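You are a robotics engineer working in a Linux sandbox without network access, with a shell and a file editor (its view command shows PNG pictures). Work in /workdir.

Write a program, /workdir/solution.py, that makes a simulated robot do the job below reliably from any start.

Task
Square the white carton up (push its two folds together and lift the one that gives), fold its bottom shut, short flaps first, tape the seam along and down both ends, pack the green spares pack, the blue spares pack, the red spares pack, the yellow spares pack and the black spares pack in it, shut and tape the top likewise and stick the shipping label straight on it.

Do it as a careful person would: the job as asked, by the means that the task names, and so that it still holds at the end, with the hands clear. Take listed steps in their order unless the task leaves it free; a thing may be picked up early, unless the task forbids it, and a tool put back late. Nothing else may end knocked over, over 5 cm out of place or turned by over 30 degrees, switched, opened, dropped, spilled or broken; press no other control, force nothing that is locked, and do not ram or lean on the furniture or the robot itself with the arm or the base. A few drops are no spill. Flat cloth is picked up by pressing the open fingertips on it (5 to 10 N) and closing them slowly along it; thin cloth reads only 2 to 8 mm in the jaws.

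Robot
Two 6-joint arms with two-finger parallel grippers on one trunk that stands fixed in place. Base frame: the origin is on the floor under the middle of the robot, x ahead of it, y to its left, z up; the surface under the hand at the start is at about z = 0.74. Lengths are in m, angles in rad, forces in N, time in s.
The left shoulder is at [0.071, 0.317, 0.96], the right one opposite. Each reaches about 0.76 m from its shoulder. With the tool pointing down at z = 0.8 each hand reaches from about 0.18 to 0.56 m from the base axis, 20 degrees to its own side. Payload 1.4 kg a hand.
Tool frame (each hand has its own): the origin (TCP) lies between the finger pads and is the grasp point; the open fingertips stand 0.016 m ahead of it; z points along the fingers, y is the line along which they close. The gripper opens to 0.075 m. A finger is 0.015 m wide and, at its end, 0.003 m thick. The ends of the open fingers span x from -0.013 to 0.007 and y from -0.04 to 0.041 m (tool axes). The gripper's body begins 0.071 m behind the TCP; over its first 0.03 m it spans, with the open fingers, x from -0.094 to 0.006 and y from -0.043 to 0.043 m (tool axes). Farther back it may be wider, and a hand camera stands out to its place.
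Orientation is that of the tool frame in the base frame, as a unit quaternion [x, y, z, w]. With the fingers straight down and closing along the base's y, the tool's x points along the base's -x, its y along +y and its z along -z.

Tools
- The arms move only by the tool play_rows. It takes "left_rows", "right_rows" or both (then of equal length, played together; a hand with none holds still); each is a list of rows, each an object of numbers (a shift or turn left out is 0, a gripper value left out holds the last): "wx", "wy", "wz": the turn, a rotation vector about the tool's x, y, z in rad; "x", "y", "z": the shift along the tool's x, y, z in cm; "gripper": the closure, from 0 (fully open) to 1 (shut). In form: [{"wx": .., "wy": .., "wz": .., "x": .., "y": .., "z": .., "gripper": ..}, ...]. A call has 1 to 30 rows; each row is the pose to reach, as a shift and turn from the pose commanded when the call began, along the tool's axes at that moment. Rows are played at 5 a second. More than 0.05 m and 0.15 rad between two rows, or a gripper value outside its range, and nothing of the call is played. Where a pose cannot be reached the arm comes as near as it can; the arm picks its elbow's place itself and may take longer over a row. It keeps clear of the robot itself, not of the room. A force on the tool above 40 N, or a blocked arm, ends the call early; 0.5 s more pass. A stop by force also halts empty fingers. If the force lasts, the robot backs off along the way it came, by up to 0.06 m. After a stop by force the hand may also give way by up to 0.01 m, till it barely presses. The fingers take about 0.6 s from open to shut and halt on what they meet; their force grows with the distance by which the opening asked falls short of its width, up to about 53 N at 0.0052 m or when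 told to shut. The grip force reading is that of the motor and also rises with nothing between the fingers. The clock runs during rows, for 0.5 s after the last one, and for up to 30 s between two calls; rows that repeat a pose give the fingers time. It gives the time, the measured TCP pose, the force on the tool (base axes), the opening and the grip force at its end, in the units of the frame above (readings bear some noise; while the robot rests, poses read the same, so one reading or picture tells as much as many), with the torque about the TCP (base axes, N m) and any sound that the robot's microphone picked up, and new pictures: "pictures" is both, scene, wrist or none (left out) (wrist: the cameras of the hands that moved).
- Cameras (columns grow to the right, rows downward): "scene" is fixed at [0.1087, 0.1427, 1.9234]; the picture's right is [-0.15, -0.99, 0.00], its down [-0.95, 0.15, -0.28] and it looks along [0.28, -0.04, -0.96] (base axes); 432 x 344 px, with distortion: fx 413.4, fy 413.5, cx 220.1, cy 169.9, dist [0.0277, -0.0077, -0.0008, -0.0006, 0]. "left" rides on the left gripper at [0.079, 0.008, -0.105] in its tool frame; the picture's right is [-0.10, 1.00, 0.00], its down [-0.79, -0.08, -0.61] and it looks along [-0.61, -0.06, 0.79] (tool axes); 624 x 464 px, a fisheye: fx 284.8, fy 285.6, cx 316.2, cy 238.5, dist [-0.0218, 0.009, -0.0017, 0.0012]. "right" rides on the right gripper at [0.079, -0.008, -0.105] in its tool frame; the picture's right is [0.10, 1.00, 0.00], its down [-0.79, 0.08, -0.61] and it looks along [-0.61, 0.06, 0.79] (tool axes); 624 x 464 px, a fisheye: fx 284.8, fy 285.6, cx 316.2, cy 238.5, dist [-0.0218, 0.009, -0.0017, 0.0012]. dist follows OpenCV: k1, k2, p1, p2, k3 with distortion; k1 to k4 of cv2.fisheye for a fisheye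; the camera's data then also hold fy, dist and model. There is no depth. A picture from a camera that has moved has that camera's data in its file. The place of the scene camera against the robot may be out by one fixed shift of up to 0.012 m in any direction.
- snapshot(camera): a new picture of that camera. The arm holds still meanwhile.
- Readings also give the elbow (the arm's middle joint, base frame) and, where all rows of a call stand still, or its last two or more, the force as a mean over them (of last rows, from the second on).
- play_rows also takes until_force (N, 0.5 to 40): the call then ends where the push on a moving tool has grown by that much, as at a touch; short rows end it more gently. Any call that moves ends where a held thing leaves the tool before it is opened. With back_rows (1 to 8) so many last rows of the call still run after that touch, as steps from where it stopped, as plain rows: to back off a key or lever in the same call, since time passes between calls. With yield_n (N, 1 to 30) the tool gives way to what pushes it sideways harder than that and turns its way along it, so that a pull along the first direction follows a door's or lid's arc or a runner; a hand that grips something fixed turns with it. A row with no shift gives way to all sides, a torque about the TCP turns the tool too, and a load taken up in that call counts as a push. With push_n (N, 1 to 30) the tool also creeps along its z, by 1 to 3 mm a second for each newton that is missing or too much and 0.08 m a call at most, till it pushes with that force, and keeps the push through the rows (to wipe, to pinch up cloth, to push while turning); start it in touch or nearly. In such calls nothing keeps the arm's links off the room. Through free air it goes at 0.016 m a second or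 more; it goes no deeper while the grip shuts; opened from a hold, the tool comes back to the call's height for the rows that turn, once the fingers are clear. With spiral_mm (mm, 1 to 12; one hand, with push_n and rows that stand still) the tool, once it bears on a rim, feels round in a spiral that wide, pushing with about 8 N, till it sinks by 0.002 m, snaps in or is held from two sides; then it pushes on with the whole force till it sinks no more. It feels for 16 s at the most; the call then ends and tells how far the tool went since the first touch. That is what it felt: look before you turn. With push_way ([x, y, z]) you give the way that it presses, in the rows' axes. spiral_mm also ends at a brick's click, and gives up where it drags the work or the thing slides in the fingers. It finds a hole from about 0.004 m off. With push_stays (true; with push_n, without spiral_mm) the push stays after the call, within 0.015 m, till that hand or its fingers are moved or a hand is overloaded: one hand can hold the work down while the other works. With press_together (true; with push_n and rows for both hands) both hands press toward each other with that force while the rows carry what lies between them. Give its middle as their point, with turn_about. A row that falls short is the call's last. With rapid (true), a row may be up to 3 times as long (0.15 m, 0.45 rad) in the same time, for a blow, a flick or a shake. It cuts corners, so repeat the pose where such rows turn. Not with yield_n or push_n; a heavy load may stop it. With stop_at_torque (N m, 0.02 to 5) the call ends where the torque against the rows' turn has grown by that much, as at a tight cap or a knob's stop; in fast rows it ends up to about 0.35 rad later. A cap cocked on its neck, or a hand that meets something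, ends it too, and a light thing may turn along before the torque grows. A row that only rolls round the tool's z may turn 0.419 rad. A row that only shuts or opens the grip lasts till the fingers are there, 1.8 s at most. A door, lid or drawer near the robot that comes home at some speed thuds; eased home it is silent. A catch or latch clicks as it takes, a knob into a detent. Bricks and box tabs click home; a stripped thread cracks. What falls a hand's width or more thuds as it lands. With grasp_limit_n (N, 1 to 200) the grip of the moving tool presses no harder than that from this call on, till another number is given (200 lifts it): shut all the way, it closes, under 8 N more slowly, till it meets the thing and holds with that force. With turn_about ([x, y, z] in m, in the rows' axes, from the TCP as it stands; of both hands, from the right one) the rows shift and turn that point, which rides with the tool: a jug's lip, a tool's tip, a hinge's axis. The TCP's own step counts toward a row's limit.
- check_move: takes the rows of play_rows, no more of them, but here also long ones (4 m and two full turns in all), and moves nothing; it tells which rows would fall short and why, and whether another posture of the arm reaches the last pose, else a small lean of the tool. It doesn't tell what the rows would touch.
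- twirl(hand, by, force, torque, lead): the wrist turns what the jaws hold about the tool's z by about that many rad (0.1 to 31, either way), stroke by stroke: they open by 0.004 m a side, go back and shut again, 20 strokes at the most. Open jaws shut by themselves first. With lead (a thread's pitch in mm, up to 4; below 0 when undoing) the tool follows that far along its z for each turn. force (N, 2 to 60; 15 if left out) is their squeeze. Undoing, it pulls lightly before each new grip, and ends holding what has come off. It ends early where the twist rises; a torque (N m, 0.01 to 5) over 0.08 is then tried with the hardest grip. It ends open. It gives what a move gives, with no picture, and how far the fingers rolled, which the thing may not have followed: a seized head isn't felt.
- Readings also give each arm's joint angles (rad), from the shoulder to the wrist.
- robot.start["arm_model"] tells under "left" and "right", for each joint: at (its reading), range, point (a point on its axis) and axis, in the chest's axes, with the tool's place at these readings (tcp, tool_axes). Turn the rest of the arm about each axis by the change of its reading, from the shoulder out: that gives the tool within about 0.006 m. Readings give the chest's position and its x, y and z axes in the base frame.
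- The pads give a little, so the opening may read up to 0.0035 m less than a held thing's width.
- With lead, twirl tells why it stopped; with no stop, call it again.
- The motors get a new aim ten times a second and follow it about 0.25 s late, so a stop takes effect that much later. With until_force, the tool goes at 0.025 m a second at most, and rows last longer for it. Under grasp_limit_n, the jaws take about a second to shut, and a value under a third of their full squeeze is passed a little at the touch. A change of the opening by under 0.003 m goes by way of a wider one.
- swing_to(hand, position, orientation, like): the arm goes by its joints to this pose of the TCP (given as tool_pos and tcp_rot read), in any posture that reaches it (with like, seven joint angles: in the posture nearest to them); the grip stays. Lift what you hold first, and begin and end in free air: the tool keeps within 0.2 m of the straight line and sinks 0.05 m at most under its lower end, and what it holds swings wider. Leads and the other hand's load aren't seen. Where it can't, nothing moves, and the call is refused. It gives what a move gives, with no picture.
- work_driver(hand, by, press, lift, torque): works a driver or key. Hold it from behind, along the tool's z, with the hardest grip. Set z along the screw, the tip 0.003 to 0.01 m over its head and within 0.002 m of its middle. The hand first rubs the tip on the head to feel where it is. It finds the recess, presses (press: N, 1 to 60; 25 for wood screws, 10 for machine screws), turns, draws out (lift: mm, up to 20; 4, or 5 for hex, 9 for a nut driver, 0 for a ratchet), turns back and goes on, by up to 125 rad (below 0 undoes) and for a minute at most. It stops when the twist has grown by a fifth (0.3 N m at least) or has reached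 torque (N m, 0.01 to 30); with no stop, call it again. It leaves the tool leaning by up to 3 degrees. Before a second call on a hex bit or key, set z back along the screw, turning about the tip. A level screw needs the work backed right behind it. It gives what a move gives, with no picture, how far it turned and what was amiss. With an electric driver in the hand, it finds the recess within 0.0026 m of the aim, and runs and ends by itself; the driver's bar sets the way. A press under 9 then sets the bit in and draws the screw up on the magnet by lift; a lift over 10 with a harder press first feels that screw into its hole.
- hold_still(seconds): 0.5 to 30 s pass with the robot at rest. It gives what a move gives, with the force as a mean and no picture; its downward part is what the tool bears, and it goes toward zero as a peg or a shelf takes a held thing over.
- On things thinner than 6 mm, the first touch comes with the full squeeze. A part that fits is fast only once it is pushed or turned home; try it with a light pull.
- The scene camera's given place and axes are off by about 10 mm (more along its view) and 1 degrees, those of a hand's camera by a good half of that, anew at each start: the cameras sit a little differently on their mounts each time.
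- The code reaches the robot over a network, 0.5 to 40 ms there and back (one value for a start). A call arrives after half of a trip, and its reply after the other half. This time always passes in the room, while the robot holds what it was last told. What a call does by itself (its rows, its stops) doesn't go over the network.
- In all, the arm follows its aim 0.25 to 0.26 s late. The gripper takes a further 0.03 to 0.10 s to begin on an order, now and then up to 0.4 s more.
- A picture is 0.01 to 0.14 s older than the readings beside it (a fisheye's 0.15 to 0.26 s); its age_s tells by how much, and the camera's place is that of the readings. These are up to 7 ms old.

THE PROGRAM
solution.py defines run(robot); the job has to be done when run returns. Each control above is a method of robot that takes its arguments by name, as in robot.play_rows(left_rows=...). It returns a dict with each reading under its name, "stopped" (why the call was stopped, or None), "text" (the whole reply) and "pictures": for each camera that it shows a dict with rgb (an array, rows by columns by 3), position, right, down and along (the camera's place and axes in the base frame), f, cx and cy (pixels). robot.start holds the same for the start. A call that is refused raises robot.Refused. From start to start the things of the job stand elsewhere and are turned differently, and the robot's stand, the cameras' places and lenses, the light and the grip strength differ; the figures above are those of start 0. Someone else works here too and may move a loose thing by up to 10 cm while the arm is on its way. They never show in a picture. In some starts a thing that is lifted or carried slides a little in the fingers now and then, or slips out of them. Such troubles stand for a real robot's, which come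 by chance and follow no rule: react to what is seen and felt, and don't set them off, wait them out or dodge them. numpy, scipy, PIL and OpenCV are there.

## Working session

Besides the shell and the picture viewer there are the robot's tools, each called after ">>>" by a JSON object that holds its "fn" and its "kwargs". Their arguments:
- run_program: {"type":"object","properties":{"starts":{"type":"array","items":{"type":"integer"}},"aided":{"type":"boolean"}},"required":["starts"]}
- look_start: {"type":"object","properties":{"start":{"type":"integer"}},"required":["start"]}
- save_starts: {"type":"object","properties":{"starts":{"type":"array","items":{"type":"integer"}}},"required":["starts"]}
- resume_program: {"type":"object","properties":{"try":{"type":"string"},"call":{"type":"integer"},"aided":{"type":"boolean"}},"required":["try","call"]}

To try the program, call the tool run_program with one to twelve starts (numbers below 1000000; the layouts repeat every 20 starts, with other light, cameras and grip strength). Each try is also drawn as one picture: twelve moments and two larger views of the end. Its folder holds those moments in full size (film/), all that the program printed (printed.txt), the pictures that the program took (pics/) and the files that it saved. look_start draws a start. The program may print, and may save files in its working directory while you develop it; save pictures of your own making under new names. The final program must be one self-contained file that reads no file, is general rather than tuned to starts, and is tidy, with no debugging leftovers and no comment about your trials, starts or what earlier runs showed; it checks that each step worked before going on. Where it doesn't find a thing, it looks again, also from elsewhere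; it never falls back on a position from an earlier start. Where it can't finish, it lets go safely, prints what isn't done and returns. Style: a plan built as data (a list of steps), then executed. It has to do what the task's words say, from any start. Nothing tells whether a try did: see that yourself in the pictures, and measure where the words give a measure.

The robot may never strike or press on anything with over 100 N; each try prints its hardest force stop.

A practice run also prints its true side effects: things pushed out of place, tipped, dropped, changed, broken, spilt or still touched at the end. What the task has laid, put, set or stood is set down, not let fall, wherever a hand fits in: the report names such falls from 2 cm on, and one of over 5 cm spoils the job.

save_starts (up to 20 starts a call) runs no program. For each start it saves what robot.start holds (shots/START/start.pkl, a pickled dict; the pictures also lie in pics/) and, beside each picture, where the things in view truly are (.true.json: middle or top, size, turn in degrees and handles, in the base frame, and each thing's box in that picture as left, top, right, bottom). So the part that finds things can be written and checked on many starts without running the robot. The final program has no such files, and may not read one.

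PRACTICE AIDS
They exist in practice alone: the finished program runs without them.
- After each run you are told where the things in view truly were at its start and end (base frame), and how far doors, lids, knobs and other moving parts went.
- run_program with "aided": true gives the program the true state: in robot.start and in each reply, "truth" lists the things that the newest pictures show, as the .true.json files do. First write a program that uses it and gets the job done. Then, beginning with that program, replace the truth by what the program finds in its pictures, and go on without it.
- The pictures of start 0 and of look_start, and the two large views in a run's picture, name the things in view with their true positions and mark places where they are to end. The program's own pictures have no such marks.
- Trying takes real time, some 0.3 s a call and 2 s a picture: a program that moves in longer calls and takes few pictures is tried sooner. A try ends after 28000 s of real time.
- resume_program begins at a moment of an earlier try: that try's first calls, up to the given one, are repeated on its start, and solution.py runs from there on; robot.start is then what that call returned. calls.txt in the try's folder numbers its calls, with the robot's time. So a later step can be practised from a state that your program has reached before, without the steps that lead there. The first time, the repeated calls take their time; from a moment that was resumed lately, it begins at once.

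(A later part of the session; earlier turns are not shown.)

```bash
cd /workdir; cat src/f_plan.py src/j_job.py src/n_run.py
```

```text
from b_rig import *
from e_world import *
from scipy.sparse.csgraph import dijkstra

LEVER = np.array([0.45, 0.45, 0.35, 0.25, 0.2, 0.12])
ROOMY, TIGHT = 0.025, -0.008
EASING = 0.05, 0.035, 0.022, 0.012, 0.005
UPPER_ARM, FINGERS, PALM_END = slice(8), slice(15, 35), 47


class Planner:
    """Finds poses and ways that are within reach and clear of the robot and of the things on the table."""

    def __init__(self, rig, things):
        self.rig, self.things = rig, things
        self.dice = np.random.default_rng(0)

    def outline(self, arm, q, strain=0.0, width=None, burden=None):
        """Balls that outline an arm, its hand and its load, and last the palm where the robot itself reckons it to be."""
        tool = np.r_[hand_balls(arm.width if width is None else width), arm.burden if burden is None else burden]
        limbs, palm = arm_balls(arm.hand, q + strain)
        return np.r_[limbs, Frame(*arm.pose(q)).balls(tool), palm]

    def posed(self, arm, goal=None, **shape):
        goal = goal or arm.goal
        q = arm.motors(goal)[0]
        return self.outline(arm, q, arm.strain(q, goal), **shape)

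    def gauge(self, arm, touch=(), things=None, partner=None, **shape):
        """A function that gives the arm's least gap at given motor angles; fingers and load may touch the named things."""
        things = self.things if things is None else things
        hard = np.array(TRUNK + [box for name, thing in things.items() if name not in touch for box in thing.boxes()])
        soft = np.array([box for name in touch if name in things for box in things[name].boxes()])
        if partner is None:
            partner = self.posed(self.rig.other(arm))

        def gap(q, strain=0.0):
            whole = self.outline(arm, q, strain, **shape)
            balls = whole[:-len(PALM)]
            body = np.delete(balls[:PALM_END], FINGERS, 0)[2:]
            above = balls[:, 2] - balls[:, 3] - TABLE
            least = min(box_gaps(balls[2:], hard).min(), above.min() + (ROOMY if touch else 0), above[FINGERS.stop:PALM_END].min(),
                        ball_gaps(balls[FINGERS.start:], balls[UPPER_ARM]).min() + 0.01)
            if len(soft):
                least = min(least, box_gaps(body, soft).min())
            return min(least, ball_gaps(whole, partner).min()) if len(partner) else least
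        return gap

    def rate(self, arm, goals, gap, beat=-1.0):
        """The least room, in metres, that these goals leave to joint limits and obstacles."""
        least, angles = ROOMY, []
        for goal in goals:
            q, margin = arm.motors(goal)
            least = min(least, 0.15 * margin)
            if least <= beat:
                return least
            angles.append(q)
        for q, goal in zip(angles, goals):
            least = min(least, gap(q, arm.strain(q, goal) if goal.push.any() else 0.0))
            if least <= beat:
                break
        return least

    def best(self, arm, options, goals_for, beat=-1.0, enough=ROOMY, **scene):
        """The room left by the option whose goals leave the most, and that option; earlier ones are preferred."""
        gap, choice = self.gauge(arm, **scene), None
        for option in options:
            room = self.rate(arm, goals_for(*option), gap, beat + 0.001)
            if room > beat + 0.001:
                beat, choice = room, option
                if room >= enough - 0.001:
                    break
        return beat, choice

    def choose(self, arm, what, options, goals_for, **scene):
        room, choice = self.best(arm, options, goals_for, TIGHT, **scene)
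        if choice is None:
            raise Trouble(f"the {arm.hand} hand has no room to {what}")
        return choice

    def over_table(self, arm, q):
        """How far a carried thing is inside the part of the table on which it would stay if it fell."""
        if not arm.load:
            return ROOMY
        spot = self.things["table"].frame.local(Frame(*arm.pose(q))(arm.load[1]))
        return np.min(HALF_TABLE - np.abs(spot[:2])) - 0.06

    def route(self, arm, goal, **scene):
        """Goals that take the arm by its joints to a goal, round whatever is in the way and gently into a tight place."""
        clear = self.gauge(arm, width=max(arm.width, opening(goal.grip)) if goal.grip is not None else None, **scene)
        gap = lambda q: np.array([clear(q), self.over_table(arm, q)])
        ends = np.array([arm.motors(arm.goal)[0], arm.motors(goal)[0]])
        slack = np.array([gap(q) for q in ends])

        def free(q):
            wanted = slack + 10 * (room - 0.007) * np.linalg.norm((ends - q) * LEVER, axis=1, keepdims=True)
            return np.all(gap(q) > np.minimum(room, wanted.min(0)) - [0.004, 0.004 + 3 * (ROOMY - room)])

        def passable(a, b):
            steps = np.linspace(a, b, 3 + int(np.linalg.norm((b - a) * LEVER) / 0.02))[1:-1]
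            return all(map(free, steps[self.dice.permutation(len(steps))]))

        nodes, verdicts = list(ends), {}
        for count, room in ((0, ROOMY), (40, ROOMY), (80, ROOMY), (80, 0.018), (120, 0.012), (160, 0.008)):
            verdicts = {leg: True for leg in verdicts if verdicts[leg]}
            for scatter in self.dice.choice([0, 0.03, 0.03], count):
                end = (arm.goal, goal)[self.dice.integers(2)]
                shift = UP * self.dice.uniform(0, 0.2) - end.R[:, 2] * self.dice.uniform(0, 3 * scatter) + self.dice.normal(0, scatter, 3)
                q = arm.motors(end.but(shift))[0]
                q = q + self.dice.integers(2) * (self.dice.random(6) * (ends[self.dice.integers(2)] - q) + self.dice.normal(0, count / 300, 6))
                q = np.clip(q, Q_LOW + 0.08, Q_HIGH - 0.08)
                if free(q) and np.allclose(arm.motors(Goal(*arm.pose(q)))[0], q):
                    nodes.append(q)
            cost = np.linalg.norm((np.array(nodes)[:, None] - nodes) * LEVER, axis=2) + 0.02
            while True:
                for (i, j), verdict in verdicts.items():
                    cost[i, j] = cost[j, i] = cost[i, j] * verdict
                before = dijkstra(cost, indices=1, return_predecessors=True)[1]
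                if before[0] < 0:
                    break
                path = [0]
                while path[-1] != 1:
                    leg = tuple(sorted((path[-1], before[path[-1]])))
                    if leg not in verdicts:
                        verdicts[leg] = passable(nodes[leg[0]], nodes[leg[1]])
                    if not verdicts[leg]:
                        break
                    path.append(before[path[-1]])
                else:
                    last = nodes[path[-2]] - ends[1]
                    length = np.linalg.norm(last * LEVER)
                    easing = [ends[1] + last * rest / length for rest in EASING if rest < length and slack[1, 0] < 0.018]
                    return [Goal(*arm.pose(q)) for q in [nodes[k] for k in path[1:-1]] + easing] + [goal]
        raise Trouble(f"the {arm.hand} hand finds no clear way to {goal.spot.round(3)}")

    def go(self, goals, rest=0, speed=0.22, **scene):
        """Take the arms to their goals through free air: together if that is clear, else one after the other."""
        pace = dict(speed=speed, spin=0.72, by_joints=True, rest=rest)
        if len(goals) == 2:
            ways = {arm: self.route(arm, goal, partner=(), **scene) for arm, goal in goals.items()}
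            legs = max(map(len, ways.values()))
            tracks = []
            for arm, way in ways.items():
                angles = [arm.motors(goal)[0] for goal in [arm.goal] + way + way[-1:] * (legs - len(way))]
                tracks.append([self.outline(arm, q) for a, b in zip(angles, angles[1:]) for q in np.linspace(a, b, 16)])
            gaps = [ball_gaps(*pair).min() for pair in zip(*tracks)]
            if min(gaps) > min(ROOMY, gaps[0], gaps[-1]) - 0.002:
                return self.rig.move(ways, **pace)
            if ball_gaps(tracks[0][-1], tracks[1][0]).min() < ball_gaps(tracks[0][0], tracks[1][-1]).min():
                goals = dict(reversed(goals.items()))
        for arm, goal in goals.items():
            self.rig.move({arm: self.route(arm, goal, **scene)}, **pace)

    def viewpoint(self, arm, target, distance, slope, swing, roll=0):
        """The goal that has the hand's camera look at a target, which shows a little above the fingers."""
        x, y = (target - arm_base(arm.hand))[:2]
        sight = rz(np.arctan2(y, x) - arm.side * rad(swing)) @ ry(rad(slope)) @ axes(X, -Y) @ rz(arm.side * rad(roll))
        return Goal(target - sight[:, 2] * distance, sight @ rx(-0.25) @ arm.eye[1].T, arm.eye[0])

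    def varied_views(self, arm, target, count):
        """Clear viewpoints that differ as much as may be in the joints, in an order that is short to travel."""
        gap = self.gauge(arm)
        goals = [self.viewpoint(arm, target, *option) for option in product((0.34, 0.42), (42, 55, 70), (-30, 0, 30, 60), (-80, -40, 0, 40, 80))]
        goals = [goal for goal in goals if self.rate(arm, [goal], gap, 0.02) > 0.02]
        angles = np.array([arm.motors(goal)[0] for goal in [arm.goal] + goals]) * [1, 1, 1, 1, 1.3, 0.8]
        apart = np.linalg.norm(angles[:, None] - angles, axis=2)
        chosen, tour = [0], [0]
        while len(chosen) <= count:
            chosen.append(np.argmax(apart[chosen].min(0)))
        while len(tour) < len(set(chosen)):
            tour.append(min(set(chosen) - set(tour), key=apart[tour[-1]].__getitem__))
        return [goals[k - 1] for k in tour[1:]]


def at_rest(arm, out=0.0):
    return Goal([0.27, (0.33 + out) * arm.side, 0.99], rz(-arm.side * 0.8) @ DOWN)
from g_eyes import *
from i_layout import *

HOVER, LIFT = 0.075, 0.035


class Job:
    """What the steps work with: the arms, the eyes, what is known of the table, and picking and placing."""

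    def __init__(self, robot):
        self.rig, self.things = Rig(robot), {}
        self.left, self.right = self.arms = self.rig.arms
        self.planner = Planner(self.rig, self.things)
        self.eyes, self.layout = Eyes(self.planner), Layout(self.planner)
        self.held, self.fallen, self.stowed, self.blocked = {}, {}, {}, []
        self.first_views, self.gun_home, self.label_hold = [], None, None
        self.retrying, self.overbend, self.tape_aside = False, 129, 0

    @property
    def carton(self):
        return self.things["carton"]

    def move(self, goals, **pace):
        self.rig.move(goals, **pace)

    def go(self, goals, **scene):
        self.planner.go(goals, **scene)

    def rest(self, *arms):
        """Take arms to their own sides, a single one farther out if the other is in the way."""
        goals = {arm: at_rest(arm) for arm in arms if not np.allclose(arm.goal.p, at_rest(arm).p)}
        if len(goals) == 1:
            arm, = goals
            goals[arm] = at_rest(arm, *self.planner.best(arm, zip((0, 0.1, 0.2)), lambda out: [at_rest(arm, out)], enough=0.02)[1])
        if goals:
            self.go(goals)

    def reached(self, within, *arms):
        return all(np.linalg.norm(arm.where(arm.goal.point) - arm.goal.spot) < within for arm in arms)

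    def check_reached(self, what, within, *arms):
        if not self.reached(within, *arms):
            raise Trouble(what)

    def above_goal(self, arm):
        return (arm.where(arm.goal.point) - arm.goal.spot)[2]

    def check_down(self, what, within, arm):
        if self.above_goal(arm) > within:
            raise Trouble(what)

    def check_grip(self, arm, name, width):
        if abs(arm.width + 0.001 - width) > 0.005:
            raise Trouble(f"the {name} is not in the {arm.hand} hand")

    def holds_label(self):
        return self.label_hold is not None and 0.0001 <= self.right.width < 0.001

    def usable(self, arm, name, frame, grasps, room=0.008, **more):
        """The grasps in which the hand can take or leave a thing at a place, with any more things about."""
        thing = self.things[name]
        others = {other: self.things[other] for other in self.things if other != name}
        gap = self.planner.gauge(arm, [name], {**others, **more}, (), width=min(thing.width + 0.024, JAWS))
        return (grasp for grasp in grasps if self.planner.rate(arm, [holding(frame, grasp, up) for up in np.linspace(0, HOVER, 4)], gap, room) > room)

    def take(self, arm, name, grasp):
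        thing = self.things[name]
        self.go({arm: holding(thing.frame, grasp, HOVER, closure_for(thing.width + 0.024))})
        self.eyes.confirm(arm, name)
        self.move({arm: [holding(thing.frame, grasp, up) for up in (LIFT, 0)]}, speed=0.08)
        self.check_down(f"the {arm.hand} hand has not got down round the {name}", 0.009, arm)
        self.rig.grip(1, arm)
        self.check_grip(arm, name, thing.width)
        self.held[arm] = name, self.things.pop(name), grasp
        arm.load, arm.burden = (thing.weight, grasp.local(thing.centre)), grasp.inverse().balls(thing.balls())
        self.move({arm: holding(thing.frame, grasp, LIFT)}, speed=0.08)
        self.check_grip(arm, name, thing.width)

    def part_with(self, arm, frame):
        name, thing, _ = self.held.pop(arm)
        self.things[name], thing.frame = thing, frame
        arm.load, arm.burden = None, NOTHING

    def put(self, arm, frame=None):
        """Set down what the hand holds, at a place or where it was taken."""
        _, thing, grasp = self.held[arm]
        frame = frame or thing.frame
        self.go({arm: holding(frame, grasp, LIFT)}, speed=0.16)
        self.move({arm: holding(frame, grasp)}, speed=0.05)
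        self.part_with(arm, frame)
        self.rig.grip(closure_for(thing.width + 0.024), arm)
        self.move({arm: holding(frame, grasp, HOVER)}, speed=0.1)

    def carry(self, arm, name, places, grasps):
        """Carry a thing to the first of these places that can be reached with it; tells whether there is one."""
        grasps = list(self.usable(arm, name, self.things[name].frame, grasps))
        for frame in places if grasps else ():
            for grasp in self.usable(arm, name, frame, grasps):
                self.rest(self.rig.other(arm))
                self.take(arm, name, grasp)
                self.put(arm, frame)
                return True
        return False

    def way_out(self, arm):
        ways = [UP * 0.04 * up - arm.goal.R[:, 2] * 0.04 * back + Y * 0.04 * arm.side * out for up, back, out in product((1, 0), repeat=3)]
        return arm.goal.but(*self.planner.best(arm, zip(ways), lambda way: [arm.goal.but(way)])[1])

    def let_go(self):
        """Back off whatever the hands touch, set down what they hold, except for the sticky label, and go to rest."""
        for arm in self.arms:
            if arm in self.held and abs(arm.width - self.held[arm][1].width) > 0.006:
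                (name, _, grasp), (p, R) = self.held[arm], arm.pose()
                fallen = Frame(p, R @ grasp.R.T).then(-grasp.p)
                self.part_with(arm, standing(*fallen.p[:2], fallen.yaw))
                self.fallen[name] = arm
        if self.label_hold and not self.holds_label():
            self.right.burden, self.label_hold = NOTHING, None
        touching = [arm for arm in self.arms if arm not in self.held and self.planner.gauge(arm)(arm.q) < 0.01]
        if touching:
            self.move({arm: Goal(*arm.pose(), grip=1 if len(arm.burden) else closure_for(arm.width + 0.008)) for arm in touching}, rest=2)
            self.move({arm: self.way_out(arm) for arm in touching}, speed=0.05)
        for arm in list(self.held):
            self.rest(self.rig.other(arm))
            self.put(arm)
        self.rest(*self.arms)
from m_label import *

PLAN = [
    ("find the carton", calibrate),
    ("find the other things", survey),
    ("lay the tape gun ready", ready_gun),
    ("move the packs out of the way", make_room),
    ("square the carton up", square_up),
    ("turn the carton bottom up", tip_over, "on flaps", "turn"),
    ("move the carton to where its bottom is shut", shift, "bottom"),
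    ("fold the short bottom flaps", fold_short_flaps, "bottom", 132),
    ("fold the long bottom flaps", fold_long_flaps, "bottom"),
    ("tape the bottom", tape_seam, "bottom"),
    ("lay the carton on its side", tip_over, "on side", "pack"),
    ("stand the carton on its bottom", tip_over, "upright", "pack"),
    *[(f"pack the {colour} spares pack", stow, colour) for colour in PACKS],
    ("move the carton to where its top is shut", shift, "top"),
    ("fold the short top flaps", fold_short_flaps, "top", 124),
    ("fold the long top flaps", fold_long_flaps, "top"),
    ("tape the top", tape_seam, "top"),
    ("move the carton to where it is labelled", slide, "label"),
    ("peel the shipping label off its feeder", take_label),
    ("lay the shipping label on the carton", lay_label),
    ("press the shipping label down", press_label),
    ("put the tape gun back", return_gun),
    ("take the hands clear", Job.let_go),
]
ATTEMPTS = 8


def attempt(job, action, *arguments):
    """Tells whether an action went through."""
    try:
        action(job, *arguments)
    except (Trouble, job.rig.robot.Refused) as trouble:
        print(f"Trouble: {trouble}.")
        return False
    return True


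def run(robot):
    job = Job(robot)
    for number, (what, *step) in enumerate(PLAN):
        for tries in range(ATTEMPTS):
            job.retrying = tries > 0
            if attempt(job, *step):
                break
            attempt(job, recover)
        else:
            print("Not done: " + "; ".join(what for what, *_ in PLAN[number:]) + ".")
            return
    print("The carton is packed, taped and labelled.")
```

```bash
cd /workdir/w; (timeout 570 python dry2.py > dry2.out 2>&1; tail -30 dry2.out); ls ../runs | tail -14
```

```text
5:p(41,13,-11) s(42,0,0) t(42,0,0) b(47,-8,4) p(44,8,0) t(47,-10,0) l(36,0,0) G(56,-30,-90) spare 0.016 DONE sim 833 calls 322 cpu 37
   hold_seam:246 l m 0.003
6:p(39,21,19) s(42,0,0) t(42,0,0) b(43,-6,4) p(42,8,0) t(47,-10,0) l(42,4,0) G(31,-24,-100) spare 0.018 DONE sim 885 calls 349 cpu 37
   roll:273 r hit 0.002; slide:154 r box 0.001; take_label:18 r hit 0.002
7:p(45,14,2) s(44,4,0) t(42,0,0) b(47,-8,4) p(44,8,0) t(47,-10,0) l(42,0,0) G(35,-30,-80) spare 0.026 DONE sim 877 calls 329 cpu 32
   stow:216 l m -0.007; take_label:18 r hit -0.0; take_label:21 r hit 0.001
8:p(50,19,0) s(44,4,0) t(42,0,0) b(47,-8,4) p(44,8,0) t(47,-10,0) l(42,0,0) G(32,-25,-70) spare 0.022 DONE sim 919 calls 345 cpu 41
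   take_label:18 r hit -0.001
9:p(34,23,-2) s(44,4,0) t(40,0,0) b(43,-6,4) p(44,8,0) t(45,-8,0) l(42,8,0) G(23,-19,-70) spare 0.023 DONE sim 881 calls 337 cpu 44
   tape_seam:317 l m -0.006; unclamp:115 r hit -0.01; stow:216 l m 0.008; roll:273 r hit 0.0; slide:154 r m 0.012; slide:154 r box 0.0; unclamp:115 r m 0.012
10:p(38,7,-15) s(42,0,0) t(42,0,0) b(47,-8,4) p(44,8,0) t(47,-10,0) l(42,0,0) G(25,-30,-80) spare 0.038 DONE sim 943 calls 365 cpu 34
   tape_seam:317 l m -0.001; take_label:18 r hit -0.003
11:p(39,3,15) s(42,0,0) t(42,0,0) b(47,-8,4) p(44,8,0) t(47,-10,0) l(42,0,0) G(37,-39,-100) spare 0.035 DONE sim 847 calls 335 cpu 27
   
12:p(44,3,-14) s(42,0,0) t(42,0,0) b(47,-8,4) p(44,8,0) t(47,-10,0) l(42,0,0) G(40,-40,-110) spare 0.037 DONE sim 888 calls 351 cpu 29
   
13:p(35,4,20) s(40,0,0) t(42,0,0) b(45,-8,4) p(44,8,0) t(45,-10,0) l(42,0,0) G(26,-37,-100) spare 0.046 DONE sim 828 calls 329 cpu 25
   clamp:110 l m 0.003; slide:154 l m 0.019; slide:154 r box 0.003; take_label:18 r hit -0.002
14:p(40,5,7) s(42,0,0) t(42,0,0) b(47,-8,4) p(44,8,0) t(47,-10,0) l(42,0,0) G(44,-39,-110) spare 0.038 DONE sim 951 calls 377 cpu 36
   unclamp:115 l hit 0.003
15: [2 22s sim 11]p(41,30,-1) s(44,4,0) t(42,0,0) b(47,-4,10) p(44,8,0) t(47,-10,0) l(45,8,0) G(29,-19,-80) spare 0.021 DONE sim 849 calls 322 cpu 51
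   slide:154 r box 0.0
16: [3 19s sim 201]p(48,16,20) s(44,4,0) t(42,0,0) b(47,-8,4) p(44,8,0) t(47,-10,0) l(42,0,0) G(32,-25,-70) spare 0.022 DONE sim 1016 calls 389 cpu 51
   hold_seam:246 l m 0.011
17:p(39,6,9) s(42,0,0) t(42,0,0) b(47,-8,4) p(44,8,0) t(47,-10,0) l(42,0,0) G(44,-36,-120) spare 0.035 DONE sim 842 calls 331 cpu 27
   
18:p(35,9,0) s(42,0,0) t(42,0,0) b(47,-8,4) p(44,8,0) t(47,-10,0) l(42,0,0) G(26,-33,-100) spare 0.060 DONE sim 836 calls 323 cpu 26
   
19:p(40,14,0) s(42,0,0) t(42,0,0) b(47,-4,10) p(44,8,0) t(47,-10,0) l(36,0,0) G(29,-30,-90) spare 0.038 DONE sim 825 calls 321 cpu 25
   
096_start75
096_start79
097_start65
098_start70
099_start80
099_start81
099_start82
099_start83
099_start84
099_start86
099_start94
099_start96
099_start98
099_start99
```

```bash
cd /workdir; head -10 w/dry2.out | cut -c1-200; grep -c DONE w/dry2.out; cat runs/099_start83/printed.txt; grep -n -i "meet" runs/099_start83/calls.txt | cut -c1-400 | head; wc -l runs/099_start83/calls.txt; ls runs/099_start83
```

```text
0:p(37,15,17) s(42,0,0) t(42,0,0) b(47,-8,4) p(44,8,0) t(47,-10,0) l(42,0,0) G(52,-36,-130) spare 0.036 DONE sim 890 calls 349 cpu 31
   
1:p(36,5,1) s(42,0,0) t(42,0,0) b(47,-8,4) p(44,8,0) t(47,-10,0) l(42,0,0) G(26,-37,-100) spare 0.058 DONE sim 849 calls 333 cpu 25
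   
2: [2 16s sim 12]p(39,28,21) s(42,8,0) t(40,4,0) b(47,-4,10) p(44,8,0) t(47,-8,4) l(48,8,0) G(49,-39,60) spare 0.002 DONE sim 892 calls 343 cpu 46
   clamp:108 r hit 0.001; clamp:110 r hit 0.002; clamp:110 l m -0.022; slide:154 l m 0.004; slide:154 r box 0.0
3:p(35,19,1) s(44,4,0) t(42,0,0) b(47,-8,4) p(44,8,0) t(47,-10,0) l(48,8,0) G(28,-21,-100) spare 0.036 DONE sim 840 calls 323 cpu 31
   slide:154 r box 0.0; take_label:18 r hit -0.001; take_label:21 r hit 0.0
4:p(40,9,0) s(42,0,0) t(42,0,0) b(47,-8,4) p(44,8,0) t(47,-10,0) l(42,0,0) G(31,-33,-100) spare 0.037 DONE sim 850 calls 327 cpu 27
   
20
Trouble: the blue is not in the left hand.
Trouble: the move was stopped: the arm would meet the robot's body.
Trouble: the move was stopped: the arm would meet the robot's body.
Trouble: the move was stopped: the arm would meet the robot's body.
Trouble: the move was stopped: the arm would meet the robot's body.
Trouble: the move was stopped: the arm would meet the robot's body.
Trouble: the move was stopped: the arm would meet the robot's body.
Trouble: the move was stopped: the arm would meet the robot's body.
Not done: pack the blue spares pack; pack the red spares pack; pack the yellow spares pack; pack the black spares pack; move the carton to where its top is shut; fold the short top flaps; fold the long top flaps; tape the top; move the carton to where it is labelled; peel the shipping label off its feeder; lay the shipping label on the carton; press the shipping label down; put the tape gun back; take the hands clear.
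362 runs/099_start83/calls.txt
calls.txt
film
film.png
pics
printed.txt
solution.py
```

```bash
cd /workdir; cat src/dev2.py; cat w/tw.py; cat w/pics2.py
```

```text
"""development runner: runs steps of PLAN with logging, checkpoints for resume"""
from n_run import *
from dev import Spy,sys,time,pickle,glob,os,traceback
import copy as cp, g_eyes, b_rig, io
def key(r): return np.r_[r['clock']*.0002,r['left_tool_pos'],r['right_tool_pos'],r['left_gripper_width'],r['right_gripper_width']]
def freeze(job):
    r,l,v=job.rig.robot,job.rig.last,job.__dict__.pop('first_views',None); job.rig.robot=job.rig.last=None
    b=pickle.dumps(job); job.rig.robot,job.rig.last,job.first_views=r,l,v; return b
def diff(f,p,yaw,per=360): return '(%+.0f %+.0f %+.1f)'%(*(1000*(f.p[:2]-np.array(p)[:2])),wrap(np.degrees(f.yaw)-yaw,per))
LOG=io.StringIO()
def log(*a): print(*a,file=LOG)
def where(): return next((f'{f.name}:{f.lineno}' for f in traceback.extract_stack()[::-1] if os.path.basename(f.filename)[:2] in('k_','l_','m_','j_') and f.name not in('move','go')),'')
def instrument(S):
    if hasattr(Rig,'_play'): return
    Rig._play,Eyes._misfit,search0,fit0=Rig.play,Eyes.misfit,g_eyes.search,g_eyes.fit
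    def play(g,paths,**k):
        try: g._play(paths,**k)
        finally:
            r=g.last; log(f'#{g.robot.n} t={r["clock"]:.0f} {where()}',*[f'{a.hand[0].upper()} e{((a.where(a.goal.point)-a.goal.spot)*1000).round().astype(int)} F{np.round(r[a.hand+"_contact_force"]).astype(int)} w{a.width*1000:.1f} m{a.margin(a.goal):.2f}' for a in paths],r.get('heard',''),r['stopped'] or '')
    def misfit(e,v,c,*a): m=e._misfit(v,c,*a); log(f'   #{e.rig.robot.n} misfit {m:.3f}',c.stance,c.slant,c.frame.p[:2],'%.1f'%np.degrees(c.frame.yaw)); return m
    def search(*a): r=search0(*a); log('   search %.2f'%r[0],a[1][0][0]); return r
    def fit(v,t,re,*a): r=fit0(v,t,re,*a); LOG.write(f'   fit {r} {len(v)}'+'\n'*(re is CLOSE or len(v)>5)); return r
    taped0=Eyes.taped
    def taped(*a): r=taped0(*a); log('   taped %.2f'%r); return r
    Eyes.taped=taped
    Rig.play,Eyes.misfit,g_eyes.search,g_eyes.fit=play,misfit,search,fit
def state(S,job):
    T=S.T; o=''
    for n,t in job.things.items():
        if n in PACKS and n in T: o+=n[:3]+diff(t.frame,T[n]['centre'],T[n]['yaw'],180)
        if n=='gun' and 'handles' in T.get('red tape gun',{}): o+=' gun'+diff(t.frame,T['red tape gun']['handles'][0],T['red tape gun']['yaw'])
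        if n=='feeder' and 'shipping label' in T: o+=' lab'+diff(t.frame,T['shipping label']['centre'],T['shipping label']['yaw']+90)
        if n=='carton' and t.stance in('on flaps','upright') and 'inside' in T: o+=' box'+diff(t.frame,T['inside']['top'],T['inside']['yaw']+90,180)
    return o+' '+' '.join(''.join(w[0] for w in n.split())+f"={t['now']:.0f}" for n,t in sorted(T.items()) if 'now' in t and t['n']>=S.n-3)
def upgrade(job):
    job.__dict__.setdefault('label_hold',None); job.__dict__.setdefault('blocked',[]); job.stowed=job.stowed if isinstance(job.stowed,dict) else dict(zip(PACKS,job.stowed)); t=job.things.get('table')
    if t and abs(t.centre[1]+.1)<1e-6: job.things['table']=make_table(); job.things['table'].frame=t.frame.then([*HALF_TABLE,0])
    return job
def runner(until=99,extra=None,attempts=1,skip=(),before=None):
    def run(robot):
        S=Spy(robot); S.say=log; instrument(S); marks=[]; first=0
        if robot.start.get('clock',0)>0:
            best=(9,None)
            for f in sorted(glob.glob('/workdir/runs/*/job.pkl'))[-40:]:
                for k,*a in pickle.load(open(f,'rb')):
                    d=np.abs(k-key(robot.start)).max()
                    if d<=best[0]: best=(d,a)
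            if best[0]>.003: print('NO MATCH',best[0])
            first,b,S.n,T=best[1]; job=upgrade(pickle.loads(b)); S.T={**T,**S.T}; job.rig.robot=S; [a.__dict__.setdefault('astray',False) for a in job.arms]; job.rig.note(robot.start)
            if 'carton' in job.things and job.carton.stance=='flat': job.carton.slant=2
            job.eyes.__dict__.setdefault('doubted',None); job.__dict__.setdefault('fallen',{}); job.__dict__.setdefault('stowed',[])
            first=[s[0] for s in PLAN].index(first)+1
        else: job=Job(S); job.rig.last=robot.start
        try:
            if before: before(S,job)
            for i,(what,action,*args) in list(enumerate(PLAN))[first:until]:
                if i in skip: continue
                for k in range(attempts):
                    job.retrying=k>0
                    try: action(job,*args); break
                    except Trouble as e:
                        if k==attempts-1: raise
                        print('TROUBLE',S.n,i,e); log('TROUBLE',e); attempt(job,recover)
                marks.append((key(job.rig.last),what,freeze(job),S.n,dict(S.T)))
                log(f'== {i} {what}',state(S,job)); print(S.n,end=' ')
            if extra: extra(S,job)
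        except Exception: print('\n',[f'{f.name}:{f.lineno}' for f in traceback.extract_tb(sys.exc_info()[2])][1:],repr(sys.exc_info()[1])[:200])
        finally:
            pickle.dump(marks,open('job.pkl','wb')); pickle.dump(S.log,open('log.pkl','wb')); open('trace.txt','w').write(LOG.getvalue()); print('t',job.rig.last['clock'],'real',round(time.time()-S.t0))
    return run
"""trace with truth of walls: tw.py run from to [names]"""
import sys,pickle,glob,re
d=sorted(glob.glob(f'/workdir/runs/{sys.argv[1]}*'))[-1]
L=pickle.load(open(d+'/log.pkl','rb')); tr={}
for l in open(d+'/trace.txt'):
    m=re.match(r'#(\d+) t=(.*)',l)
    if m: tr[int(m[1])]=re.sub(r'\[ +','[',re.sub(' +',' ',m[2]))[:150]
only=sys.argv[4] if len(sys.argv)>4 else ''
last={}
for n,nm,kw,r in L:
    if int(sys.argv[2])<=n<=int(sys.argv[3]):
        T={t['name'].replace('white carton ',''):t for t in r.get('truth',[])}
        now={''.join(w[0] for w in k.split()):'%.0f'%abs(t['now']) for k,t in sorted(T.items()) if 'now' in t and only in k}
        if 'inside' in T: now['in']='%s %.0f'%(T['inside']['top'],T['inside']['yaw']+90)
        if 'shipping label' in T and only=='lab': t=T['shipping label']; now['lab']='%s %.0f t%.0f'%(t['centre'],t['yaw'],t.get('tilt',0))
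        ch={k:v for k,v in now.items() if last.get(k)!=v}; last.update(now)
        if n in tr or ch: print(n,tr.get(n,nm),'|',*[f'{k}={v}' for k,v in ch.items()])
import sys,glob,cv2,numpy as np,os
d=sorted(glob.glob(f'/workdir/runs/{sys.argv[1]}*'))[-1]
sn=[int(l.split()[0]) for l in open(d+'/calls.txt') if 'snapshot' in l]; fs=sorted(glob.glob(d+'/pics/*.png'),key=lambda f:int(os.path.basename(f).split('_')[0]))[-len(sn):]; F=dict(zip(sn,fs))
sc=float(([a[1:] for a in sys.argv[2:] if a[0]=='s'] or [.66])[0])
ims=[cv2.resize(cv2.imread(F[int(a)]),None,fx=sc,fy=sc,interpolation=cv2.INTER_AREA) for a in sys.argv[2:] if a[0]!='s']; c=min(len(ims),int(2/sc))
while len(ims)%c: ims.append(ims[0]*0)
cv2.imwrite('a.png',np.vstack([np.hstack(ims[i:i+c]) for i in range(0,len(ims),c)]))
```

```bash
cd /workdir; sed -n '225,262p' runs/099_start83/calls.txt | cut -c1-200; tail -12 runs/099_start83/calls.txt | cut -c1-200; ls runs/099_start83/film; cat src/dev.py
```

```text
225 413.7 s play_rows
226 414.7 s hold_still
227 414.7 s snapshot
228 416.5 s play_rows
229 417.4 s play_rows
230 418.6 s play_rows
231 424.7 s play_rows
232 426.6 s play_rows
233 433.2 s play_rows
234 436.3 s play_rows
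235 439.2 s play_rows
236 443.6 s play_rows
237 444.6 s play_rows
238 451.1 s play_rows
239 453.1 s play_rows
240 457.5 s play_rows
241 459.0 s play_rows
242 465.7 s play_rows
243 467.6 s play_rows
244 469.0 s play_rows
245 473.8 s play_rows
246 476.7 s play_rows
247 483.7 s play_rows
248 485.4 s play_rows
249 486.8 s play_rows
250 487.5 s play_rows
251 488.8 s play_rows
252 493.2 s play_rows
253 495.1 s play_rows
254 496.1 s hold_still
255 496.1 s snapshot
256 496.2 s snapshot
257 499.2 s play_rows
258 500.2 s hold_still
259 500.2 s snapshot
260 500.3 s snapshot
261 501.9 s play_rows
262 506.3 s play_rows
351 676.0 s swing_to
352 676.8 s swing_to
353 681.1 s play_rows
354 683.2 s play_rows
355 687.2 s play_rows
356 688.2 s hold_still
357 688.2 s snapshot
358 692.0 s play_rows
359 692.7 s swing_to
360 693.5 s swing_to
361 697.8 s play_rows
362 699.7 s play_rows
00_0s.png
01_27s.png
02_51s.png
03_93s.png
04_127s.png
05_163s.png
06_211s.png
07_272s.png
08_342s.png
09_477s.png
10_591s.png
11_700s.png
from b_rig import *
import sys,time,pickle,glob,os,traceback,copy
np.set_printoptions(precision=3,suppress=True,linewidth=200)
class Spy:
    """wraps robot: logs and keeps truth"""
    def __init__(s,robot):
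        s.r=robot; s.start=robot.start; s.Refused=robot.Refused; s.T={}; s.n=0; s.log=[]; s.upd(robot.start); s.t0=time.time()
    def upd(s,r):
        for t in r.get('truth',[]):
            n=t['name'].replace('white carton ','')
            if n=='spares pack': n={0.09:'green',0.085:'blue',0.075:'red',0.062:'yellow',0.06:'black'}.get(max(t['size']),n)
            t['n']=s.n; s.T[n]=t
    def __getattr__(s,name):
        if name.startswith('__'): raise AttributeError(name)
        def f(**kw):
            r=getattr(s.r,name)(**kw); s.n+=1; s.upd(r)
            s.log.append((s.n,name,kw,{k:v for k,v in r.items() if k not in('pictures',)}))
            for k in r:
                if 'out of reach' in k: s.__dict__.get('say',print)(f'  #{s.n}',k,r[k])
            return r
        return f
    def ang(s,only=''):
        o=''
        for n,t in sorted(s.T.items()):
            if 'now' in t and t['n']==s.n and (only in n or 'wall' in n): o+=' '+''.join(w[0] for w in n.split())+f"={t['now']:.0f}"
        return o
    def show(s,*names):
        for n in names:
            t=s.T.get(n)
            if t: print('   ',n,{k:v for k,v in t.items() if k in('centre','top','yaw','tilt','pivot','axis','now')},'' if t['n']==s.n else 'STALE')
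def st(g,tag='',arms=None):
    for a in arms or g.arms:
        G=a.goal; print(f'#{g.robot.n} t={g.last["clock"]} {tag} {a.hand[0]}',a.where(G.point),'err',((a.where(G.point)-G.spot)*1000).round(1),np.degrees(rotvec(a.pose()[1]@G.R.T)).round(1),'F',g.last[a.hand+'_contact_force'],'w',a.width,'m %.2f'%a.margin(G))
def tip(spot,R,**k): return Goal(spot,R,TIP,**k)
def session(fn):
    """decorator: builds spy and rig, restores the arms on resume, saves logs"""
    def run(robot):
        S=Spy(robot); marks=[]
        key=lambda r:np.r_[r['clock']*.002,r['left_tool_pos'],r['right_tool_pos'],r['left_gripper_width'],r['right_gripper_width']]
        if robot.start.get('clock',0)>0:
            best=(9,None)
            for f in sorted(glob.glob('/workdir/runs/*/arms.pkl'))[-60:]:
                for k,*a in pickle.load(open(f,'rb')):
                    d=np.abs(k-key(robot.start)).max()
                    if d<=best[0]: best=(d,a)
            if best[0]>.003: print('NO AIM',best[0])
            g=Rig.__new__(Rig); g.robot=S; g.arms,S.n,T=best[1]; S.T={**T,**S.T}; g.left,g.right=g.arms; g.note(robot.start)
        else:
            g=Rig(S); g.last=robot.start
            for k,e in pickle.load(open('/workdir/w/errors.pkl','rb')):
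                if np.abs(k-robot.start['pictures']['scene']['position']).max()<1e-4:
                    for a in g.arms: a.errors=e[a.hand]; a.goal=Goal(*a.pose())
        def w(*a,_f=g.play,**k):
            try: _f(*a,**k)
            finally: marks.append((key(g.last),copy.deepcopy(g.arms),S.n,dict(S.T)))
        g.play=w; g.snap=lambda *c:[S.snapshot(camera=x) for x in c]
        try: fn(S,g)
        except Exception: print([f'{f.name}:{f.lineno}' for f in traceback.extract_tb(sys.exc_info()[2])],repr(sys.exc_info()[1])[:200])
        finally:
            pickle.dump(marks,open('arms.pkl','wb')); pickle.dump(S.log,open('log.pkl','wb')); print('real',round(time.time()-S.t0))
    return run
```

View /workdir/runs/099_start83/film.png

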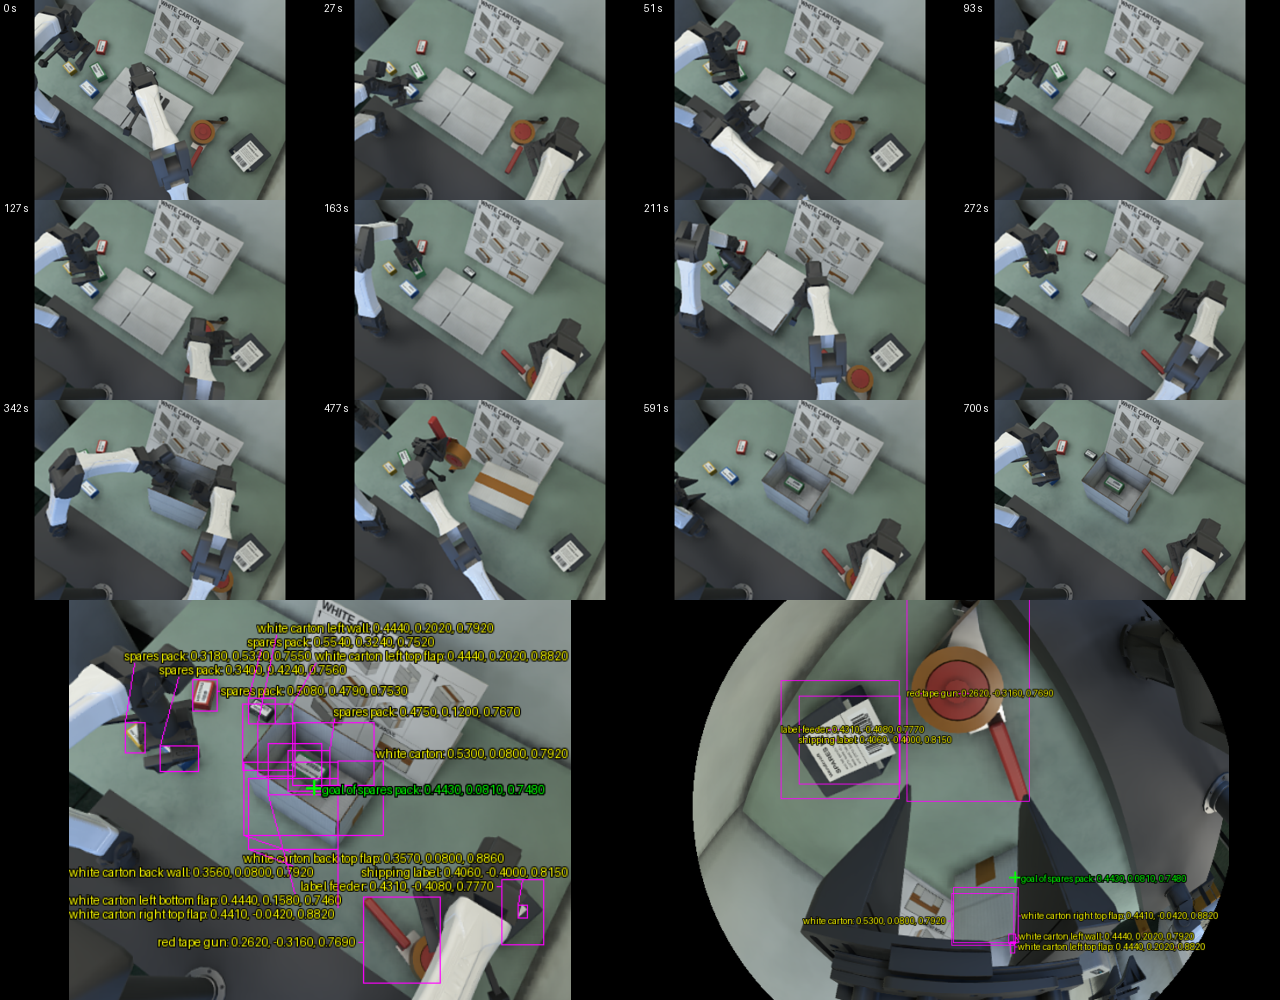

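```bash
cd /workdir; cat src/g_eyes.py; sed -n '300,335p' runs/099_start83/calls.txt | tr '\n' ';'
```

```text
from d_see import *
from f_plan import *

USUAL_ERRORS = np.r_[0.006, 0.01, 0.012, 0.06, 0.025, 0.04, [0.02] * 3, [0.006] * 3, [0.01] * 3]
TIP_CORNERS = np.array([[0.0058, side * 0.039, 0.0155] for side in (-1, 1)])
WIDE, CLOSE = (40, 28, 18, 10, 6, 4), (12, 7, 4)
MISFIT = 0.025


class Eyes:
    """Looks with the hands' cameras and keeps the places of the things up to date."""

    def __init__(self, planner):
        self.planner, self.rig, self.things = planner, planner.rig, planner.things
        self.table_colours, self.doubted = {}, None

    def view(self, arm):
        """A new picture by this hand, once it has come to rest, with the robot masked out."""
        self.rig.settle()
        picture = self.rig.robot.snapshot(camera=arm.hand)["pictures"][arm.hand]
        if arm not in self.table_colours:
            self.table_colours[arm] = table_colour(Camera(picture, *arm.camera(arm.q)))
        view = View(arm, picture, self.table_colours[arm])
        own, other = (self.planner.outline(each, each.q) for each in (arm, self.rig.other(arm)))
        view.hide_balls(np.r_[own[UPPER_ARM], other])
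        view.hide(corners_of(TRUNK[0]))
        fingers = np.split(own[FINGERS], 2)
        for part in (*fingers, np.r_[fingers[0][-3:], fingers[1][-3:], own[FINGERS.stop:][:6]]):
            view.hide((part[:, None, :3] + (part[:, None, 3:] + 0.002) * block(2)).reshape(-1, 3))
        return view

    def look(self, arms, target, distance=0.32, slope=55, swing=0, spread=0.0):
        """Views of a point, or of one beside it for each hand, from about this far, this steeply and this much from the hand's own side."""
        changes = sorted(product((0, 1, 2, -1), (0, 1, -1, 2), (0, 1, -1, 2, -2), (0, 2, -2)), key=np.linalg.norm)
        options = [(distance + 0.04 * d, slope + 10 * s, swing + 20 * w, 20 * r) for d, s, w, r in changes]
        goals, partner = {}, () if len(arms) == 2 else None
        for arm in arms:
            aim = lambda *option: [self.planner.viewpoint(arm, target + Y * arm.side * spread, *option)]
            goals[arm] = aim(*self.planner.choose(arm, "look", options, aim, partner=partner))[0]
            partner = self.planner.posed(arm, goals[arm])
        self.planner.go(goals)
        return [self.view(arm) for arm in arms]

    def fingertips(self, views):
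        """The pixels of a hand's open fingertips: the ends of what stays dark in all of its views."""
        light = np.max([view.log[..., 1] for view in views], axis=0)
        tips = []
        for u, v in views[0].pixels(Frame(*views[0].arm.pose(views[0].q))(TIP_CORNERS)).astype(int) - 35:
            rows, columns = np.nonzero(cv2.resize(light[v:v + 70, u:u + 70], None, fx=4, fy=4, interpolation=cv2.INTER_CUBIC) < -0.45)
            if not len(rows):
                raise Trouble("a fingertip does not show in its hand's pictures")
            tips.append([u + (columns[rows < rows.min() + 6].mean() - 1.5) / 4, v + (rows.min() - 1.5) / 4])
        return np.array(tips)

    def calibrate(self, views, things, reaches):
        """Find how each arm's readings and camera are off, from varied views of the same things."""
        own = {arm: [view for view in views if view.arm is arm] for arm in self.rig.arms}
        tips = {arm: self.fingertips(own[arm]) for arm in own}
        middles = {arm: arm_base(arm.hand) + [0.3, 0, -0.15] for arm in own}

        def place_cameras(errors):
            doubts = []
            for arm, arm_errors in zip(own, np.split(errors, 2)):
                arm.errors = arm_errors
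                for view in own[arm]:
                    view.p, view.R = arm.camera(view.q)
                doubts += [arm.errors / USUAL_ERRORS, (view.pixels(Frame(*arm.pose(view.q))(TIP_CORNERS)) - tips[arm]).ravel() / 0.6,
                           (arm.pose(joints_for(arm.hand, middles[arm], DOWN)[0])[0] - middles[arm]) / 0.002]
            return np.concatenate(doubts)

        matches = fit(views, things, reaches, np.concatenate([arm.errors for arm in own]), place_cameras)
        for arm in own:
            arm.goal = Goal(*arm.pose(arm.aim))
        return matches

    def spot(self, thing, views, low, high, yaws=None):
        """Place a thing where the views show it within an area; gives how well they do, or 0."""
        match, frame = search(views, thing.pattern, low, high, rad(thing.yaws if yaws is None else yaws))
        seen = thing.moved(frame)
        edges = match >= 0.48 and (fit(views, [seen], CLOSE)[0] if thing.outlines else 8)
        if edges < 8:
            return 0
        thing.frame = seen.frame
        return match * edges

    def find(self, arm, name):
        """Look for a thing, whichever way up, round its last place, from one side after another; gives the views that show it."""
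        thing, last = self.things[name], self.things[name].frame
        for distance, slope, swing, within in ((0.28, 65, 0, 0.13), (0.38, 60, 40, 0.25), (0.4, 55, -30, 0.4)):
            views = self.look([arm], last(thing.centre), distance, slope, swing)
            scores = {guise: self.spot(guise, views, last.p[:2] - within, last.p[:2] + within) for guise in overturned(name) or [thing]}
            if max(scores.values()) > 9:
                vars(thing).update(vars(max(scores, key=scores.get)))
                return views
        raise Trouble(f"the {name} is not to be seen")

    def find_inside(self, arm, colour, levels):
        """A pack as it lies in the open carton, on one of these levels, placed in the carton's axes; None if it is not there."""
        carton = self.things["carton"].frame
        for swing in (0, 60):
            views = self.look([arm], carton.p, 0.38, 80, swing)
            found = []
            for pack, level in product(overturned(colour), levels):
                pattern = [*pack.pattern[:2], ("not " + colour, pack.size[2], patch(*pack.size[:2] / 2 + 0.012, rim=0.006))]
                found.append((*search(views, [(look, height + level, points) for look, height, points in pattern],
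                                      carton.p[:2] - [0.07, 0.11], carton.p[:2] + [0.07, 0.11], rad(range(0, 180, 10))), pack, level))
            match, frame, pack, level = max(found, key=lambda each: each[0])
            if match > 0.5:
                pack.frame = Frame(carton.local(frame.p) + UP * level, carton.R.T @ frame.R)
                return pack

    def confirm(self, arm, name):
        """See from where the hand is that a thing is still there, and exactly where."""
        thing = self.things[name]
        if not self.spot(thing, [self.view(arm)], thing.frame.p[:2] - 0.015, thing.frame.p[:2] + 0.015, np.degrees(thing.frame.yaw) + np.arange(-12, 13, 4)):
            self.find(arm, name)
            raise Trouble(f"the {name} was not where it had been")

    def misfit(self, views, carton, slack=0.0):
        """How much of the views contradicts a supposed carton: table seen in it, and card seen beside it."""
        filled = [corners_of(box, 0.012 + slack) for name, thing in {**self.things, "carton": carton}.items() if name != "table" for box in thing.boxes()]
        table_top = self.things["table"].frame(block([*2 * (HALF_TABLE - 0.06), 0]))
        body = carton.frame(carton.solids[0] - slack * np.sign(carton.solids[0] - carton.centre) * [1, 1, 0])
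        wrong, area = 0, 2000
        for view in views:
            inside = view.within(body) & view.clear
            if carton.raised():
                inside &= ~view.cover(np.vstack(carton.raised()))
            beside = view.cover(table_top) & view.cover(carton.frame(resting((0.5, 0.7, 0.3)))) & ~view.cover(*filled) & view.clear
            tableness = view.maps["table"].astype(int) - view.maps["wall"]
            amiss = inside & (tableness > 100) | beside & (tableness < -150)
            wrong += np.sum(cv2.erode(amiss, np.ones((5, 5))))
            area += np.sum(inside)
        return wrong / area

    def match_carton(self, views, carton, shift):
        """How many points of a carton's outline match the views once it is fitted to them from beside its place, and that fit."""
        carton = carton.but(frame=carton.frame.then([*shift, 0]))
        matches = fit(views, [carton], WIDE)[0]
        return matches * (self.misfit(views, carton) < MISFIT), carton

    def find_carton(self, arms=None, others=()):
        """Look at the carton from one side after another, till it is found as supposed or as one of the others; gives the views."""
        supposed = self.things["carton"]
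        for distance, slope, swing in ((0.42, 55, 20), (0.46, 60, 45), (0.46, 65, -10)):
            views = self.look(arms or self.rig.arms, supposed.frame(supposed.centre * [1, 1, 0]), distance, slope, swing, 0.05)
            for shift in sorted(product((0, -0.08, 0.08), repeat=2), key=np.linalg.norm):
                matches, carton = max((self.match_carton(views, carton, shift) for carton in (supposed, *others)),
                                      key=lambda match: match[0] * (1.3 if match[1].stance == supposed.stance else 1))
                if matches >= 20 * len(views):
                    self.things["carton"] = carton
                    return views
        raise Trouble(f"the carton is not to be seen as it should be ({supposed.stance})")

    def confirm_carton(self, *arms):
        """See from where the hands are that the carton is still there, unless a better look has since settled that doubt."""
        carton = self.things["carton"]
        settled = self.doubted not in (None, carton) and carton.off(self.doubted) < 0.008
        if not settled and self.misfit([self.view(arm) for arm in arms], carton, 0.006) > MISFIT:
            self.doubted = carton
            raise Trouble("the carton was not where it had been")

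    def taped(self, views):
        """The least share of the seam, and of a stretch down either end, that the views show covered with tape."""
        top, shares = self.things["carton"].top, []
        stretches = [(UP, grid([-0.006, 0.006], np.linspace(-0.115, 0.115, 47), SKIN))]
        stretches += [(way, grid([-0.006, 0.006], -np.linspace(0.008, 0.04, 9), way[1] * (HALF_LENGTH + SKIN))[..., [0, 2, 1]]) for way in (Y, -Y)]
        for normal, points in stretches:
            seen = np.array([view.shows("tape", top(points)) for view in views if (top.local(view.p) - points[0, 0]) @ normal > 0.03])
            seen = seen[np.isfinite(seen)]
            shares.append(np.mean(seen > 0.4) if len(seen) else 0)
        return min(shares)

    def label_slant(self, views):
        """The angle, in degrees, between the carton's edges and the lines of print on its top."""
        points = grid(np.arange(-0.08, 0.08, 0.001), np.arange(-0.11, 0.11, 0.001), SKIN)
        angles, sharpness, area = np.arange(-45, 45.0), 0, 0
        for view in views:
            light, clear = (view.sample(self.things["carton"].top(points), image) for image in (view.log[..., 0].copy(), view.clear))
            ink = points[(cv2.morphologyEx(light, cv2.MORPH_BLACKHAT, np.ones((11, 11))) > 0.18) & (clear > 0)]
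            lines = [np.histogram(ink @ rz(rad(angle))[:, 1], np.arange(-0.1505, 0.15, 0.002))[0] for angle in angles]
            sharpness, area = sharpness + np.sum(np.diff(lines) ** 2, axis=1), max(area, len(ink))
        if area < 400:
            raise Trouble("the label does not show on the carton")
        return angles[np.argmax(sharpness)]
300 571.5 s hold_still;301 571.6 s snapshot;302 573.4 s play_rows;303 574.5 s play_rows;304 575.6 s play_rows;305 578.0 s play_rows;306 581.7 s play_rows;307 585.7 s play_rows;308 586.7 s hold_still;309 586.7 s snapshot;310 590.6 s play_rows;311 591.4 s swing_to;312 592.1 s swing_to;313 596.5 s play_rows;314 598.4 s play_rows;315 602.4 s play_rows;316 603.4 s hold_still;317 603.4 s snapshot;318 607.7 s play_rows;319 608.5 s swing_to;320 609.2 s swing_to;321 613.6 s play_rows;322 615.7 s play_rows;323 619.7 s play_rows;324 620.7 s hold_still;325 620.7 s snapshot;326 624.4 s play_rows;327 625.1 s swing_to;328 625.9 s swing_to;329 630.2 s play_rows;330 632.4 s play_rows;331 636.4 s play_rows;332 637.4 s hold_still;333 637.4 s snapshot;334 641.3 s play_rows;335 642.0 s swing_to;
```

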